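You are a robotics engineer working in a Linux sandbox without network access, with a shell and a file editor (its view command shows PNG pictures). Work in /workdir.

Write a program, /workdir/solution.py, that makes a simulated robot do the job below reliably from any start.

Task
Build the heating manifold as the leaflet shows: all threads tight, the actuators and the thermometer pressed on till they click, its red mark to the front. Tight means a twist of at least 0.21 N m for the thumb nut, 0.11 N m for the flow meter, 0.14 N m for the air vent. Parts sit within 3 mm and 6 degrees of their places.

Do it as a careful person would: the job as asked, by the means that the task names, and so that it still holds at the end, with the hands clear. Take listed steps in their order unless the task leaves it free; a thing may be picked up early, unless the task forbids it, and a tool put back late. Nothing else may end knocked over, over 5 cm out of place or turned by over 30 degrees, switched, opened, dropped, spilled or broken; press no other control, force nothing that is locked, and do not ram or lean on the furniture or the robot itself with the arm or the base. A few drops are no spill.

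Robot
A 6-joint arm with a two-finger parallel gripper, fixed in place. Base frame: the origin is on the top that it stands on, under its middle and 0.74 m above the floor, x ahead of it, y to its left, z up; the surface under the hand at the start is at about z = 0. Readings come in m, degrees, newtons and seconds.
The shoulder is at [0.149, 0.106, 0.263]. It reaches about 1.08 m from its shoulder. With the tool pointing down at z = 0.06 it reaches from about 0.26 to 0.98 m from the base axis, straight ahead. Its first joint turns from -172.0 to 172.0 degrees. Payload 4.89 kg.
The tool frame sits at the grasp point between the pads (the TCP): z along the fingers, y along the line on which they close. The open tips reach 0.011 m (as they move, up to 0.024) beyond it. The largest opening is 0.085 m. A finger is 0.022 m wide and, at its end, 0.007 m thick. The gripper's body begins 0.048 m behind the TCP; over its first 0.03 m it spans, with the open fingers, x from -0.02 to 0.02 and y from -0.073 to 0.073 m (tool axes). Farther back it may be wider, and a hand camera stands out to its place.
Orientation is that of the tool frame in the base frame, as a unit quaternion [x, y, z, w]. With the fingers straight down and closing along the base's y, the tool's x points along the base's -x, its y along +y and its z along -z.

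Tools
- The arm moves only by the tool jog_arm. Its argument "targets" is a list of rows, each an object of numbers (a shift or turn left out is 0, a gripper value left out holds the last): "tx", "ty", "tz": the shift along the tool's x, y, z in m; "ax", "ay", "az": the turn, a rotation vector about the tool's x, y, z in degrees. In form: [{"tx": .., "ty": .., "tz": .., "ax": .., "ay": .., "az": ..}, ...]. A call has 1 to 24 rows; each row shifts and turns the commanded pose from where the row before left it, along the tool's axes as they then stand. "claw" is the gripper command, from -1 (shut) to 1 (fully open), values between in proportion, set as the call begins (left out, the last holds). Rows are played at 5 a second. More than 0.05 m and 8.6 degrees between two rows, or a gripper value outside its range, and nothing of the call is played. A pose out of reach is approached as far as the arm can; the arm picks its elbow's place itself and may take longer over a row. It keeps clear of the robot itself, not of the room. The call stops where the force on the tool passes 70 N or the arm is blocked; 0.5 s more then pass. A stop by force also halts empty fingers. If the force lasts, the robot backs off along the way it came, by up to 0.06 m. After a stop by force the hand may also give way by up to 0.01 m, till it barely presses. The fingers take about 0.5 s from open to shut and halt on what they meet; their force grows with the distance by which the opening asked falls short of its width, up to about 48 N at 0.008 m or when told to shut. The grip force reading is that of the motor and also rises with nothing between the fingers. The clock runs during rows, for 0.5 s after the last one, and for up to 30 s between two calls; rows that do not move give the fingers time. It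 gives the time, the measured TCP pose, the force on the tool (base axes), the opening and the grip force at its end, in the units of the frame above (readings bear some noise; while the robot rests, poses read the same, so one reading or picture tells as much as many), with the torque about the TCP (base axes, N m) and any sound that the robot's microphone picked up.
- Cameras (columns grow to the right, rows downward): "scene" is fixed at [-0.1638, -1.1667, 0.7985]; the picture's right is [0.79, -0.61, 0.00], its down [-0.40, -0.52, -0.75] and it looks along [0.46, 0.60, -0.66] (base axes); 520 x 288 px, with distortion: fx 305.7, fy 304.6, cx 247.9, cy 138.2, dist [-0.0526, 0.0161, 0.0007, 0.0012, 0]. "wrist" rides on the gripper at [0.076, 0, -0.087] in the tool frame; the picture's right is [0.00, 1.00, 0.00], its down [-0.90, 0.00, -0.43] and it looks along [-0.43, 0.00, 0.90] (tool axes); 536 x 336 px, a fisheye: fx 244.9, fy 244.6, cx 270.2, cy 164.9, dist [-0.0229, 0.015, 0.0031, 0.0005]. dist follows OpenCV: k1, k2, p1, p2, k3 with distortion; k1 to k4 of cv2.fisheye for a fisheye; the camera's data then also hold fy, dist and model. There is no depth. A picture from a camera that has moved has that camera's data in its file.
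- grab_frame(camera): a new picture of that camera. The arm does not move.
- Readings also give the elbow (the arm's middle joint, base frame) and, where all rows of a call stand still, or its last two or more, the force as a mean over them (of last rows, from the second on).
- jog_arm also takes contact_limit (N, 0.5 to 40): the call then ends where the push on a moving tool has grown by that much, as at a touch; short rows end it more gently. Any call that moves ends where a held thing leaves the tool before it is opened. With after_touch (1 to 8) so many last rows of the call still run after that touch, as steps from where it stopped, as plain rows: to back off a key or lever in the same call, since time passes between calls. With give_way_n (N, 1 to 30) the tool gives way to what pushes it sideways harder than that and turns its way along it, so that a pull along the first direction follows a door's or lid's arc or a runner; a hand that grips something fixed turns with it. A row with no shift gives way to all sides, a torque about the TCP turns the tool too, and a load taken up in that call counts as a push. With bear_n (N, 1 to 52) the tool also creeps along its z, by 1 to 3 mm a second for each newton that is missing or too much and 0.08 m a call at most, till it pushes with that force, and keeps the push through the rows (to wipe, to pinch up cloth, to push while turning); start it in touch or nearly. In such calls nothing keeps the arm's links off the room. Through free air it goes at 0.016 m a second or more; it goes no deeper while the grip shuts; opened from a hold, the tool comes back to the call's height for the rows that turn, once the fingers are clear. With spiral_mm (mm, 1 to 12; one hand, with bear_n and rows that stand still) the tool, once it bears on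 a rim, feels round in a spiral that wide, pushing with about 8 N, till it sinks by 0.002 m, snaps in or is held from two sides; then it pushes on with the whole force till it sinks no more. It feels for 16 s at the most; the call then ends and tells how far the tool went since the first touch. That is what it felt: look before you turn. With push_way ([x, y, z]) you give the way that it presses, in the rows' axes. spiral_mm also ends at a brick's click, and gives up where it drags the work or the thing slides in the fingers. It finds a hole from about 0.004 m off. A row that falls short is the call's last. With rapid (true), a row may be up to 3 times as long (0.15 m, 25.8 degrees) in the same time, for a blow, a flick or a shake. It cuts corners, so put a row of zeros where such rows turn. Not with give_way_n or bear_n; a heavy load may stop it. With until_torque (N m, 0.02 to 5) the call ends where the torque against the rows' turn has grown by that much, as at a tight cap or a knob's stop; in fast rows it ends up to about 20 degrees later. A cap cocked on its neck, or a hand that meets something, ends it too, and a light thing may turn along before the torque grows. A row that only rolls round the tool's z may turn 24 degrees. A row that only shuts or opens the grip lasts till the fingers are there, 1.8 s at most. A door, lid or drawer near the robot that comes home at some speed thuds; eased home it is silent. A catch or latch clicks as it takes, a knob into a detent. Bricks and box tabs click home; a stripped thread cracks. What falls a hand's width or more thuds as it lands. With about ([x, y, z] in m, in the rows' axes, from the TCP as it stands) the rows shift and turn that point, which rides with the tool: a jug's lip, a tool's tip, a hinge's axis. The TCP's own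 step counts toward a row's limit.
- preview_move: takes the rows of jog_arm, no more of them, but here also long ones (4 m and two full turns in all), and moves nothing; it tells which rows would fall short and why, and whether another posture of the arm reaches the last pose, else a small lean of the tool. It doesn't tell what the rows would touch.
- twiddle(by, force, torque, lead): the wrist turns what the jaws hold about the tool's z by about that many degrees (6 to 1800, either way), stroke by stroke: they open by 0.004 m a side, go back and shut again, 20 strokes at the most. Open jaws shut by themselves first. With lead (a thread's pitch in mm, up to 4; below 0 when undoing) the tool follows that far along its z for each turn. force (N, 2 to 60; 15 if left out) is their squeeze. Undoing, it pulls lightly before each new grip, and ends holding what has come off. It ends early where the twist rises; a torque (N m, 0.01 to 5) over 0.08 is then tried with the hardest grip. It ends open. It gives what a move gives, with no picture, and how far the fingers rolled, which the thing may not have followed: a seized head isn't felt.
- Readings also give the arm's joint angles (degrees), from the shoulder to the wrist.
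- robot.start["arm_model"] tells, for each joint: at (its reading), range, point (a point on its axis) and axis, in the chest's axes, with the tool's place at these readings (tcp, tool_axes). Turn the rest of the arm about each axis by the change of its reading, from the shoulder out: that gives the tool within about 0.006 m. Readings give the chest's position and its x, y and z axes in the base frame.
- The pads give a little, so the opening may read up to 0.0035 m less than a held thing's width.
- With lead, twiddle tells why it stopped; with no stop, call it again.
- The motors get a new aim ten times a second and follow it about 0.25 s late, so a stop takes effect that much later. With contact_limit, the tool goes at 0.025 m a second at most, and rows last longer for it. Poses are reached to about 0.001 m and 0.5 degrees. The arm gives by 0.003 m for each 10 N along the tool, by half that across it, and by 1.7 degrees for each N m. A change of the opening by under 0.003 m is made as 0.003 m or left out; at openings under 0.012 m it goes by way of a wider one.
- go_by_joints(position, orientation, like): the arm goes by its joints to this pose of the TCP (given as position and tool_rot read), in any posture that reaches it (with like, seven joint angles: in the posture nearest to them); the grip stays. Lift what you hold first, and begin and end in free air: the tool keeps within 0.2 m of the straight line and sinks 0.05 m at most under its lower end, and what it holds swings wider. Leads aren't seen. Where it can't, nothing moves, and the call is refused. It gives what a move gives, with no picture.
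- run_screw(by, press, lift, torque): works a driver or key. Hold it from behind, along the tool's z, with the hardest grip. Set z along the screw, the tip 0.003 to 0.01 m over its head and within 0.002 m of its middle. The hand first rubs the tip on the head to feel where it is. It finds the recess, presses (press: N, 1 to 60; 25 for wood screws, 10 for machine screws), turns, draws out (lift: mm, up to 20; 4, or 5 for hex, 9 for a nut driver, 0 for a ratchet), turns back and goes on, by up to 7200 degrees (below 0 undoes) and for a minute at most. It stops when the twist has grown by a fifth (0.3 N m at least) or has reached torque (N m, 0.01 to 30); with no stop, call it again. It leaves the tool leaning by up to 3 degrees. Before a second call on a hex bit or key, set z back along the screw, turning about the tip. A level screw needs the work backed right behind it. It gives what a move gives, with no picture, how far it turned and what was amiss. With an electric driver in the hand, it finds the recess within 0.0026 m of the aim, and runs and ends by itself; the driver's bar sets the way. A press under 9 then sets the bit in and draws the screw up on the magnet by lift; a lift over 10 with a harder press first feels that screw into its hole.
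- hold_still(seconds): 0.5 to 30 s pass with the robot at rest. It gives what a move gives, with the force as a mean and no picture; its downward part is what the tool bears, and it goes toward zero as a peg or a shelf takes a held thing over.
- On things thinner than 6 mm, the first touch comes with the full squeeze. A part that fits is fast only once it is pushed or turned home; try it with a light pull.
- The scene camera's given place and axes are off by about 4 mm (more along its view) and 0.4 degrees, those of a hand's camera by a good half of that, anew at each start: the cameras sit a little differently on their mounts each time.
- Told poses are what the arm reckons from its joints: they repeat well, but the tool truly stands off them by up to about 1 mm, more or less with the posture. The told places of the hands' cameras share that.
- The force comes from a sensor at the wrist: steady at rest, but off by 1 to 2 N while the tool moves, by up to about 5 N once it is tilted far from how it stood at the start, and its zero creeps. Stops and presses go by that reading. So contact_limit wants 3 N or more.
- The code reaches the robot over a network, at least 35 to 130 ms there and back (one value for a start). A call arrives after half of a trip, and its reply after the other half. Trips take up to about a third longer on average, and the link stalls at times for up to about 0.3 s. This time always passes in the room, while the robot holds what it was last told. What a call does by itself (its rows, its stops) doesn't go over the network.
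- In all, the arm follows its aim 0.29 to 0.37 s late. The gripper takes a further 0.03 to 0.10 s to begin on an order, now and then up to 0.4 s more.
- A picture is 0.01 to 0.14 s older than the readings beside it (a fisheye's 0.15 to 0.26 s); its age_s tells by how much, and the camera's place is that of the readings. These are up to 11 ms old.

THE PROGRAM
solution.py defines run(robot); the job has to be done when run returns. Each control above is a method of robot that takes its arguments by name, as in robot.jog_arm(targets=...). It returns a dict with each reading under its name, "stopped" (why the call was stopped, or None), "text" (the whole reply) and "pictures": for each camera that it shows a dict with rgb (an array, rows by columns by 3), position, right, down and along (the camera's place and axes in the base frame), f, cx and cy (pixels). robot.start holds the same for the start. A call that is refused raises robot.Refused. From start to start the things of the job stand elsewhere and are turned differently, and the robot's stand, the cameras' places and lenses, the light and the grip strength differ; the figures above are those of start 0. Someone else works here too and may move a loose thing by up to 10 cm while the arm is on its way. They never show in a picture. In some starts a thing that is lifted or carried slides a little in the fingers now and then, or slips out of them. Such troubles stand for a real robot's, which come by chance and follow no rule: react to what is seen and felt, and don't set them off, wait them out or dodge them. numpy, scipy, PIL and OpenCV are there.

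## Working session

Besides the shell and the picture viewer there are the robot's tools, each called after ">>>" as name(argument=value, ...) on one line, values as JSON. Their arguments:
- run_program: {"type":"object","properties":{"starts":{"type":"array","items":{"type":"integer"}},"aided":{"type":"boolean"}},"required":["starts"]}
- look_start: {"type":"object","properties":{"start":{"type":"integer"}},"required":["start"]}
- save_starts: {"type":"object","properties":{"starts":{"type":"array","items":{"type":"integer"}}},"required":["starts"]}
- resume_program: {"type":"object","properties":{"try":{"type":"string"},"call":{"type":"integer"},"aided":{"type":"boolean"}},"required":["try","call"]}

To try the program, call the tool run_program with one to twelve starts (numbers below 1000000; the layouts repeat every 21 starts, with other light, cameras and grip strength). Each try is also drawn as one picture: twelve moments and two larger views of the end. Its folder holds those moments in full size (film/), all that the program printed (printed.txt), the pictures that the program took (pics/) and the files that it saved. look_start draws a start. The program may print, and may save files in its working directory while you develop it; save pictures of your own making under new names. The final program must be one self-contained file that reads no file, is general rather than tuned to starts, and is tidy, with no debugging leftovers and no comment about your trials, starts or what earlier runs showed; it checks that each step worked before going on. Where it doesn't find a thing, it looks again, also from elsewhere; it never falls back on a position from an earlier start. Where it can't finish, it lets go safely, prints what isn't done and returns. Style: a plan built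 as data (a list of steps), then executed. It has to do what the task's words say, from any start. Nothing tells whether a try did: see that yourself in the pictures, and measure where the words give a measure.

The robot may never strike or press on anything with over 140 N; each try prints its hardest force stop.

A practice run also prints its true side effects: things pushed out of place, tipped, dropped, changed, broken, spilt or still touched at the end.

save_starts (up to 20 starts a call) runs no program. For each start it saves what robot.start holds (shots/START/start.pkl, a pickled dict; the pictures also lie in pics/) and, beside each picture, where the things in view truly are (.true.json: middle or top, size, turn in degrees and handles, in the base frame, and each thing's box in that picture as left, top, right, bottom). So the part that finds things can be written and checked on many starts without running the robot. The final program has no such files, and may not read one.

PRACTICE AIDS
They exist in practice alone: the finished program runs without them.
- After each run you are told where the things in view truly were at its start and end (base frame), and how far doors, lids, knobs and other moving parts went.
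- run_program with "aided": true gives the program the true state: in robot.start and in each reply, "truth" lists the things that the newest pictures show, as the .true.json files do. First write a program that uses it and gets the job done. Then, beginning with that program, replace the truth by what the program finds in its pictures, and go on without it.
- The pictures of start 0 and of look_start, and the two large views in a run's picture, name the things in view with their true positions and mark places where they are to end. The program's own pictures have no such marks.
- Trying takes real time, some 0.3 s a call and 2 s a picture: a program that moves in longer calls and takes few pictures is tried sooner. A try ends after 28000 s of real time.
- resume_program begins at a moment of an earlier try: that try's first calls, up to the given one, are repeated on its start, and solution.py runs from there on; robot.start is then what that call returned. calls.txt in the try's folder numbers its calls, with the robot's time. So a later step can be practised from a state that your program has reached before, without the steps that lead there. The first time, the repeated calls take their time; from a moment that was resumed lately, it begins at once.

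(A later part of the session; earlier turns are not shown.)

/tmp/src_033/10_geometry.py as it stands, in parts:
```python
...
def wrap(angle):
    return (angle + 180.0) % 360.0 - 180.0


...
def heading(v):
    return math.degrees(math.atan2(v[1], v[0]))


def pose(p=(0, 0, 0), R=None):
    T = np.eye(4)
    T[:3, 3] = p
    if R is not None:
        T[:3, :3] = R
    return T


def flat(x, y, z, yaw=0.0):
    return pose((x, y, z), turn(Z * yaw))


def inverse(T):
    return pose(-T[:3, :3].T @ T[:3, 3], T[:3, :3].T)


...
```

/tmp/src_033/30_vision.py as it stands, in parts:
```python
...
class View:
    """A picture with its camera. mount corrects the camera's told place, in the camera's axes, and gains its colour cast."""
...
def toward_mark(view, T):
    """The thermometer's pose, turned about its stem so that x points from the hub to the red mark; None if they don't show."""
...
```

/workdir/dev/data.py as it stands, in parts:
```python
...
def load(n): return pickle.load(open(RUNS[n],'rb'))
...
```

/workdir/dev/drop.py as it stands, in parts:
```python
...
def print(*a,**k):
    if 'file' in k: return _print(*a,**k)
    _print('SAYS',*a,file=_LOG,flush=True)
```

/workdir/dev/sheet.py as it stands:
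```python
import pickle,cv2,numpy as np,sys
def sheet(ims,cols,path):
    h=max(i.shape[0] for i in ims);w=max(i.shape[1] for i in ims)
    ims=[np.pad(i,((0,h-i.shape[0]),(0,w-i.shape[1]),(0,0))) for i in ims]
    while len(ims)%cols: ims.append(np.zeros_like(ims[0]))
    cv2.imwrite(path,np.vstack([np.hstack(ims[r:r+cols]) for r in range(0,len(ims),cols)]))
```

```bash
cd /workdir; for s in 22 107 20 21; do echo "== $s"; awk '{if($4=="twiddle") last=NR; L[NR]=$0} END{for(i=last;i<last+48;i++){split(L[i],a," "); split(L[i-1],b," "); printf "%s:%s%.1f ", a[1], substr(a[4],1,1), a[2]-b[2]}; print ""}' runs/033_start$s/calls.txt; done; awk '/^STEP/{on=($2==13)} on' runs/032_start100/log.txt | cut -c1-230 | tail -22
```

```text
== 22
520:t24.1 521:j1.3 522:j1.7 523:g0.0 524:p0.1 525:j1.7 526:j1.0 527:g0.1 528:p0.5 529:j3.9 530:g0.0 531:j3.1 532:j1.1 533:j1.9 534:j1.9 535:j1.2 536:p0.2 537:j5.4 538:j1.1 539:g0.0 540:j2.0 541:j1.0 542:j1.1 543:j1.1 544:j1.4 545:j8.2 546:j1.6 547:j1.7 548:j1.5 549:j1.0 550:p0.1 551:j1.7 552:j1.6 553:j2.5 554:j1.7 555:j1.0 556:j1.4 557:g0.1 558:p0.1 559:j2.8 560:j1.1 561:g0.0 562:p0.3 563:j2.8 564:g0.0 565:j2.8 566:j1.0 567:j1.1 
== 107
346:t32.1 347:j1.2 348:j1.6 349:g0.1 350:p0.1 351:j2.8 352:j1.1 353:g0.0 354:p0.4 355:j3.9 356:g0.0 357:j3.1 358:j1.1 359:j1.0 360:j1.0 361:j1.9 362:j1.0 363:j1.0 364:j1.9 365:j1.2 366:p0.2 367:j5.4 368:j1.0 369:g0.1 370:j2.0 371:j1.0 372:j1.0 373:j1.0 374:j1.7 375:j7.4 376:j1.6 377:j1.8 378:j1.4 379:j1.1 380:p0.0 381:j1.1 382:j1.4 383:j2.4 384:j1.4 385:j1.5 386:g0.0 387:p0.2 388:j3.0 389:j1.0 390:g0.1 391:p0.2 392:j2.7 393:g0.0 
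== 20
374:t34.1 375:j1.4 376:j1.6 377:g0.1 378:p0.2 379:j2.9 380:j1.1 381:g0.1 382:p0.5 383:j3.9 384:g0.1 385:j3.2 386:j1.1 387:j1.9 388:j1.9 389:j1.3 390:p0.2 391:j5.5 392:g0.1 393:j2.2 394:j2.3 395:j7.7 396:j1.7 397:j1.8 398:j1.5 399:j1.1 400:p0.1 401:j1.7 402:j1.7 403:j1.1 404:j2.2 405:j1.4 406:j1.5 407:g0.1 408:p0.2 409:j2.9 410:j1.1 411:g0.1 412:p0.3 413:j2.9 414:g0.1 415:j3.1 416:j1.1 417:j1.1 418:j1.1 419:j1.5 420:j1.5 421:j1.3 
== 21
382:t34.0 383:j1.3 384:j1.7 385:g0.0 386:p0.1 387:j2.9 388:j1.1 389:g0.1 390:p0.5 391:j3.9 392:g0.0 393:j3.2 394:j1.1 395:j1.1 396:j1.1 397:j1.9 398:j1.1 399:j1.9 400:j1.3 401:p0.2 402:j5.7 403:j1.1 404:g0.1 405:j2.1 406:j1.1 407:j1.1 408:j1.1 409:j1.5 410:j12.5 411:j1.7 412:j1.7 413:j1.5 414:j1.1 415:p0.0 416:j1.8 417:j1.5 418:j2.5 419:j1.7 420:j1.5 421:j1.1 422:g0.0 423:p0.1 424:j3.0 425:j1.0 426:g0.1 427:p0.2 428:j3.5 429:g0.0 
  hold [-0.3, -0.0, 38.1] lean 0.3 no truth
  host True [44.9, 0.82, 41.2] 89.88 no truth
 #381 t1244 insert>advance>feel_to [46.3, 75.2, 140.8] r156 l0 F [0.0, 0.0, 0.0] w40.0/31 
 #382 t1245 insert>advance>feel_to [45.1, 76.2, 138.6] r155 l0 F [0.0, 0.0, 0.0] w40.0/32 
 #383 t1246 insert>advance>feel_to [45.1, 74.6, 135.9] r155 l0 F [0.0, 0.0, -0.0] w40.0/32 
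 #384 t1247 insert>advance>feel_to [46.3, 75.4, 134.6] r155 l0 F [0.0, -0.0, -0.0] w40.0/32 
 #385 t1249 insert>advance>feel_to [45.3, 75.2, 129.7] r155 l0 F [-0.0, 0.0, 1.0] w40.0/31 stopped in row 5: touch
 #386 t1256 insert>feel_round>press [45.7, 76.1, 127.5] r156 l1 F [-1.0, 1.0, 8.0] w40.0/32 the tool went since the first touch: [0.0003, 0.0008, -0.0003] ; stopped in row 5: it sank and bears again, or is held from two sides; the
 #387 t1258 press>press [45.7, 75.9, 123.4] r156 l1 F [-1.0, 3.0, 13.0] w40.0/32 
 #388 t1260 press>let_go>claw [45.7, 76.0, 123.4] r156 l1 F [0.0, 0.0, 0.0] w48.4/0 
 #389 t1261 press>let_go>withdraw>follow [46.2, 76.9, 161.3] r156 l1 F [1.0, -0.0, -1.0] w48.4/0 
 #390 t1262 press>let_go>withdraw>steer>follow [46.2, 76.7, 168.3] r156 l1 F [0.0, -0.0, -0.0] w48.4/0 
 #392 t1264 press>reach_down>travel>follow [45.6, 75.7, 165.3] r156 l0 F [-0.0, -0.0, 1.0] w0.0/32 
 #393 t1265 press>reach_down>advance>feel_to [45.4, 75.9, 151.6] r156 l0 F [-1.0, 0.0, 1.0] w0.0/32 
 #394 t1268 press>reach_down>advance>feel_to [45.4, 75.1, 134.7] r156 l0 F [0.0, 0.0, 1.0] w0.0/32 stopped in row 10: touch
 #395 t1269 press>press [45.5, 75.3, 129.5] r156 l0 F [-1.0, 4.0, 16.0] w0.0/33 heard: snap ; stopped in row 5: the force on the tool passed its limit at 70 N (the readings are from after the stop); the commanded pose is now the m
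 #396 t1271 press>withdraw>follow [45.5, 74.6, 169.7] r156 l0 F [0.0, 1.0, 0.0] w0.0/32 
 #397 look 68 confirm
 #399 t1274 confirm>changes>travel>follow [-48.2, -25.5, 231.0] r57 l25 F [1.0, -0.0, 1.0] w0.0/33 
 #400 t1276 confirm>changes>steer>follow [-48.5, -25.0, 230.7] r56 l25 F [0.0, 0.0, 0.0] w0.0/32 
 #401 look 69 confirm>changes
  confirm 0.75 no truth 
```

```bash
cd /workdir; cat > solution.py <<'E'
def run(robot):
    print(robot.start["text"])
E
grep -h "^ #[0-9]* t[0-9]* press>press" runs/0{25,27,29,32}_*/log.txt | wc -l; for f in runs/0{25,29,32}_*/log.txt; do awk -v f=$f '/^STEP/{on=($2==13)} on && /press>press|feel_round|reach_down>advance.*touch/{gsub(/[][,]/,""); printf "%s z%s F%s%s%s | ", ($3~/round/?"sp":$3~/reach/?"touch":"pr"), $6, $12, ($0~/snap/?" SNAP":""), ($0~/its limit/?" STOP":"")} END{print ""}' $f; done
```

```text
222
sp z129.0 F6.0 | pr z124.4 F13.0 | touch z136.1 F0.0 | pr z130.4 F20.0 SNAP | 
sp z125.0 F7.0 | pr z120.4 F14.0 SNAP | 
sp z128.9 F6.0 | pr z124.2 F13.0 | touch z135.3 F-1.0 | pr z133.8 F23.0 | pr z130.1 F29.0 SNAP STOP | 
sp z125.3 F7.0 | pr z120.4 F13.0 SNAP | 
sp z123.7 F8.0 | pr z122.4 F16.0 | touch z134.8 F1.0 | pr z129.5 F21.0 SNAP | 
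sp z125.1 F8.0 | pr z120.4 F13.0 SNAP | 
sp z129.7 F8.0 | pr z125.1 F13.0 | touch z135.2 F1.0 | pr z129.7 F20.0 SNAP | 
sp z125.1 F7.0 | pr z120.4 F13.0 SNAP | 
sp z125.0 F7.0 | pr z123.8 F17.0 | touch z134.8 F0.0 | pr z129.9 F22.0 SNAP | 
sp z129.8 F7.0 | pr z124.8 F13.0 | touch z134.7 F1.0 | pr z129.5 F20.0 SNAP | 
sp z129.2 F7.0 | pr z124.7 F13.0 | touch z135.4 F0.0 | pr z129.9 F19.0 SNAP | 
sp z129.3 F7.0 | pr z124.8 F14.0 | touch z135.1 F2.0 | pr z129.8 F20.0 SNAP | 
sp z129.3 F7.0 | pr z125.1 F13.0 | touch z135.8 F1.0 | pr z134.3 F23.0 | pr z130.3 F36.0 SNAP | 
sp z123.1 F7.0 | pr z118.4 F11.0 SNAP | 
sp z130.4 F8.0 | pr z125.4 F13.0 | touch z135.3 F1.0 | pr z129.9 F20.0 SNAP | 
sp z124.5 F8.0 | pr z119.9 F13.0 SNAP | 
sp z125.2 F7.0 | pr z120.4 F13.0 SNAP | 
sp z122.6 F8.0 | pr z121.4 F15.0 | touch z135.3 F0.0 | pr z130.3 F11.0 SNAP STOP | 
sp z125.2 F8.0 | pr z120.2 F14.0 SNAP | 
sp z123.9 F8.0 | pr z119.4 F13.0 SNAP | 
sp z126.2 F7.0 | pr z124.7 F16.0 | touch z135.3 F-0.0 | pr z129.8 F14.0 SNAP STOP | 
sp z125.4 F8.0 | pr z124.5 F15.0 | touch z134.8 F1.0 | pr z129.7 F22.0 SNAP | 
sp z123.0 F8.0 | pr z121.4 F16.0 | touch z134.6 F1.0 | pr z129.7 F21.0 SNAP | 

sp z127.5 F8.0 | pr z123.4 F13.0 | touch z134.7 F1.0 | pr z129.5 F16.0 SNAP STOP | 
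sp z124.6 F7.0 | pr z119.8 F13.0 SNAP | 
sp z125.1 F7.0 | pr z120.6 F14.0 SNAP | 

sp z125.0 F8.0 | pr z120.1 F13.0 SNAP | 
sp z124.7 F7.0 | pr z119.8 F13.0 SNAP | 
sp z125.7 F7.0 | pr z124.2 F16.0 | touch z134.9 F1.0 | pr z129.9 F21.0 SNAP | 
sp z123.4 F7.0 | pr z122.7 F16.0 | touch z135.3 F0.0 | pr z130.1 F21.0 SNAP | 
sp z123.5 F7.0 | pr z119.0 F13.0 SNAP | 
sp z125.3 F8.0 | pr z123.9 F16.0 | touch z134.6 F2.0 | pr z129.5 F22.0 SNAP | 
sp z123.1 F9.0 | pr z122.0 F16.0 | touch z134.7 F3.0 | pr z129.8 F22.0 SNAP | 
```

>>> resume_program(try="033_start22", call=555)

```text
start 22: the program ran to its end; ended at 1552 s after 0 calls; force stops 1, the hardest at 100 N; side effects: mf thermo is still touched; picture: runs/034_start22/film.png
truly, at the start (base frame, m): flow bar middle [0.318, -0.225, 0.052], turned 0.0 degrees; return bar middle [0.318, -0.145, 0.051], turned 0.0 degrees; clamp strap middle [0.237, -0.065, 0.019], turned -90.0 degrees; clamp strap middle [0.444, -0.014, 0.013], turned 22.0 degrees; lock ring middle [0.234, -0.725, 0.023], turned -136.0 degrees; adapter ring middle [0.068, -0.704, 0.006], turned -30.0 degrees; lock ring middle [0.126, -0.51, 0.015], turned -56.0 degrees; adapter ring middle [0.48, -0.858, 0.018], turned -86.0 degrees; lock ring middle [0.35, -0.712, 0.023], turned -12.0 degrees; adapter ring middle [0.405, -0.787, 0.018], turned 175.0 degrees; thumb nut middle [0.489, -0.791, 0.02], turned -58.0 degrees; thumb nut middle [0.322, -0.788, 0.02], turned -85.0 degrees; flow meter middle [0.2, -0.665, 0.05], turned -90.0 degrees; valve actuator middle [0.23, -0.87, 0.038], turned -90.0 degrees; flow meter middle [0.26, -0.665, 0.05], turned -90.0 degrees; valve actuator middle [0.32, -0.87, 0.038], turned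 -90.0 degrees
truly, at the end (base frame, m): flow bar middle [0.365, -0.46, 0.058], turned -90.0 degrees; return bar middle [0.274, -0.46, 0.056], turned -90.0 degrees; clamp strap middle [0.32, -0.354, 0.075], turned -90.0 degrees; clamp strap middle [0.319, -0.584, 0.075], turned -90.0 degrees; lock ring middle [0.365, -0.445, 0.089], turned -121.0 degrees; adapter ring middle [0.068, -0.704, 0.006], turned -30.0 degrees; lock ring middle [0.364, -0.545, 0.089], turned -165.0 degrees; adapter ring middle [0.48, -0.858, 0.018], turned -86.0 degrees; lock ring middle [0.365, -0.495, 0.089], turned -12.0 degrees; adapter ring middle [0.405, -0.787, 0.018], turned 175.0 degrees; thumb nut middle [0.32, -0.585, 0.09], turned 78.0 degrees; thumb nut middle [0.32, -0.355, 0.09], turned 4.0 degrees; flow meter middle [0.365, -0.545, 0.111], turned 46.0 degrees; valve actuator middle [0.23, -0.87, 0.038], turned -90.0 degrees; flow meter middle [0.365, -0.495, 0.111], turned 32.0 degrees; valve actuator middle [0.32, -0.87, 0.038], turned -90.0 degrees
clock: 1552.4
position: [0.3649, -0.396, 0.1296]
tool_rot: [0.929, -0.371, 0.0, 0.001]
force: [0.1, -0.9, 1.2]
mean force: [-3.5, 8.55, 35.44]
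moment: [0.13, 0.01, 0.02]
opening: 0.0
grip_force: 34.1
joint angles: [-67.9, 17.2, 0.0, 122.1, 139.4, 90.1, 155.6]
elbow: [0.1139, -0.114, 0.669]
joints allow a turn about the tool's z of: [20.0, -330.0]
chest position: [0.0002, -0.0001, 0.2632]
chest axes: [[1.0, 0.0, 0.0], [0.0, 1.0, 0.0], [0.0, 0.0, 1.0]]
heard: snap
stops so far: 1, the hardest at 100 N
stopped in row 3: the force on the tool passed its limit at 100 N (the readings are from after the stop); the commanded pose is now the measured one
```

>>> resume_program(try="033_start107", call=384)

```text
start 107: the program ran to its end; ended at 1196 s after 0 calls; force stops 1, the hardest at 86 N; side effects: mf thermo is still touched; picture: runs/035_start107/film.png
truly, at the start (base frame, m): flow bar middle [0.318, -0.175, 0.052], turned 0.0 degrees; return bar middle [0.318, -0.095, 0.051], turned 0.0 degrees; clamp strap middle [0.237, -0.015, 0.019], turned -90.0 degrees; clamp strap middle [0.471, 0.0, 0.013], turned 143.0 degrees; lock ring middle [0.155, -0.587, 0.023], turned 48.0 degrees; adapter ring middle [0.139, -0.748, 0.014], turned -104.0 degrees; lock ring middle [0.118, -0.685, 0.011], turned 163.0 degrees; adapter ring middle [0.34, -0.705, 0.018], turned 167.0 degrees; lock ring middle [0.469, -0.682, 0.023], turned 18.0 degrees; adapter ring middle [0.41, -0.747, 0.018], turned -90.0 degrees; thumb nut middle [0.477, -0.802, 0.02], turned 72.0 degrees; thumb nut middle [0.469, -0.735, 0.02], turned 25.0 degrees; flow meter middle [0.2, -0.615, 0.05], turned -90.0 degrees; valve actuator middle [0.23, -0.82, 0.038], turned -90.0 degrees; flow meter middle [0.26, -0.615, 0.05], turned -90.0 degrees; valve actuator middle [0.32, -0.82, 0.038], turned -90.0 degrees
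truly, at the end (base frame, m): flow bar middle [0.364, -0.409, 0.058], turned -90.0 degrees; return bar middle [0.274, -0.408, 0.056], turned -90.0 degrees; clamp strap middle [0.318, -0.303, 0.075], turned -90.0 degrees; clamp strap middle [0.319, -0.533, 0.075], turned 90.0 degrees; lock ring middle [0.364, -0.392, 0.089], turned 108.0 degrees; adapter ring middle [0.137, -0.748, 0.013], turned -104.0 degrees; lock ring middle [0.364, -0.443, 0.089], turned -167.0 degrees; adapter ring middle [0.34, -0.705, 0.018], turned 167.0 degrees; lock ring middle [0.364, -0.493, 0.089], turned 32.0 degrees; adapter ring middle [0.41, -0.747, 0.018], turned -90.0 degrees; thumb nut middle [0.319, -0.303, 0.09], turned 162.0 degrees; thumb nut middle [0.319, -0.533, 0.09], turned 117.0 degrees; flow meter middle [0.364, -0.493, 0.111], turned -12.0 degrees; valve actuator middle [0.23, -0.82, 0.038], turned -90.0 degrees; flow meter middle [0.364, -0.393, 0.111], turned 32.0 degrees; valve actuator middle [0.32, -0.82, 0.038], turned -90.0 degrees
clock: 1196.3
position: [0.3641, -0.3426, 0.1299]
tool_rot: [0.921, -0.39, 0.0, -0.001]
force: [0.7, 0.0, 1.3]
mean force: [-1.25, 4.08, 19.03]
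moment: [-0.09, 0.08, -0.03]
opening: 0.0
grip_force: 31.0
joint angles: [-65.5, 12.6, 0.0, 128.6, 141.1, 89.9, 160.4]
elbow: [0.1049, -0.0819, 0.678]
joints allow a turn about the tool's z of: [10.0, -330.0]
chest position: [0.0001, 0.0001, 0.263]
chest axes: [[1.0, 0.0, 0.0], [0.0, 1.0, 0.0], [0.0, 0.0, 1.0]]
heard: snap
stops so far: 1, the hardest at 86 N
stopped in row 5: the force on the tool passed its limit at 86 N (the readings are from after the stop); the commanded pose is now the measured one
```

```bash
cd /workdir; cp /tmp/solution_033.py solution.py; cmp solution.py runs/033_start22/solution.py && echo restored
```

```text
restored
```

```bash
cd /workdir/dev; export OMP_NUM_THREADS=1 OPENBLAS_NUM_THREADS=1; cat > e.py <<'E'
from lib import *
import json,glob
bars={20:(364,-510,-90),21:(365,-511,-90),22:(365,-461,-90),107:(364,-409,-90),46:(364,-507,-90),89:(364,-460,-90),90:(365,-510,-90),49:(365,-510,-90),29:(364,-510,-90),114:(619,-104,-45),102:(618,-104,-45),103:(366,-461,-90)}
for s,(x,y,a) in bars.items():
    T=flat(x,y,41.2,a+180)@pose((-10,0,0))@flat(75,0,39.7,90); out=[]
    for f in sorted(glob.glob(f'/workdir/runs/033_start{s}/pics/*_wrist.png'),key=lambda f:int(f.split('/')[-1].split('_')[0]))[-24:]:
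        p=json.load(open(f[:-3]+'json')); p['rgb']=cv2.imread(f)[...,::-1].copy()
        C=pose(np.array(p['position'])*1000,np.array([p['right'],p['down'],p['along']]).T)
        tool=C@inverse(pose((76,0,-87),np.array([[0,1,0],[-0.9,0,-0.43],[-0.43,0,0.9]]).T))
        v=View(p,np.eye(4),np.ones(3),tool,0); M=toward_mark(v,T)
        if M is not None: out.append(wrap(heading(M[:3,0])-heading(T[:3,0])))
    print(s,len(out),'median %.1f'%np.median(out) if out else None,np.percentile(out,[25,75]).round(1) if out else '')
E
timeout 400 python e.py; cd ..; cmp solution.py runs/033_start20/solution.py && echo same; grep -n -i "start [0-9]\|trial\|debug\|TODO\|earlier run" solution.py; grep -n "print(" solution.py
```

```text
20 8 median 0.6 [0.2 0.7]
21 13 median -0.8 [-1.1 -0.5]
22 12 median 0.1 [-0.1  0.2]
107 8 median -0.5 [-1.1 -0.3]
46 9 median -1.3 [-1.9 -0.6]
89 8 median -0.6 [-0.7 -0.2]
90 10 median 0.3 [-0.   0.6]
49 10 median -1.2 [-1.5 -0.1]
29 13 median 0.2 [0.  0.4]
114 13 median -0.7 [-0.8 -0.3]
102 13 median -0.7 [-1.4 -0.3]
103 10 median 1.0 [0.6 1.2]
same
2095:                print(f"{step.kind.name}: {setback}")
2125:        print(f"Stopped: {trouble}. Not fitted:", ", ".join(step.kind.name for step in left))
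```

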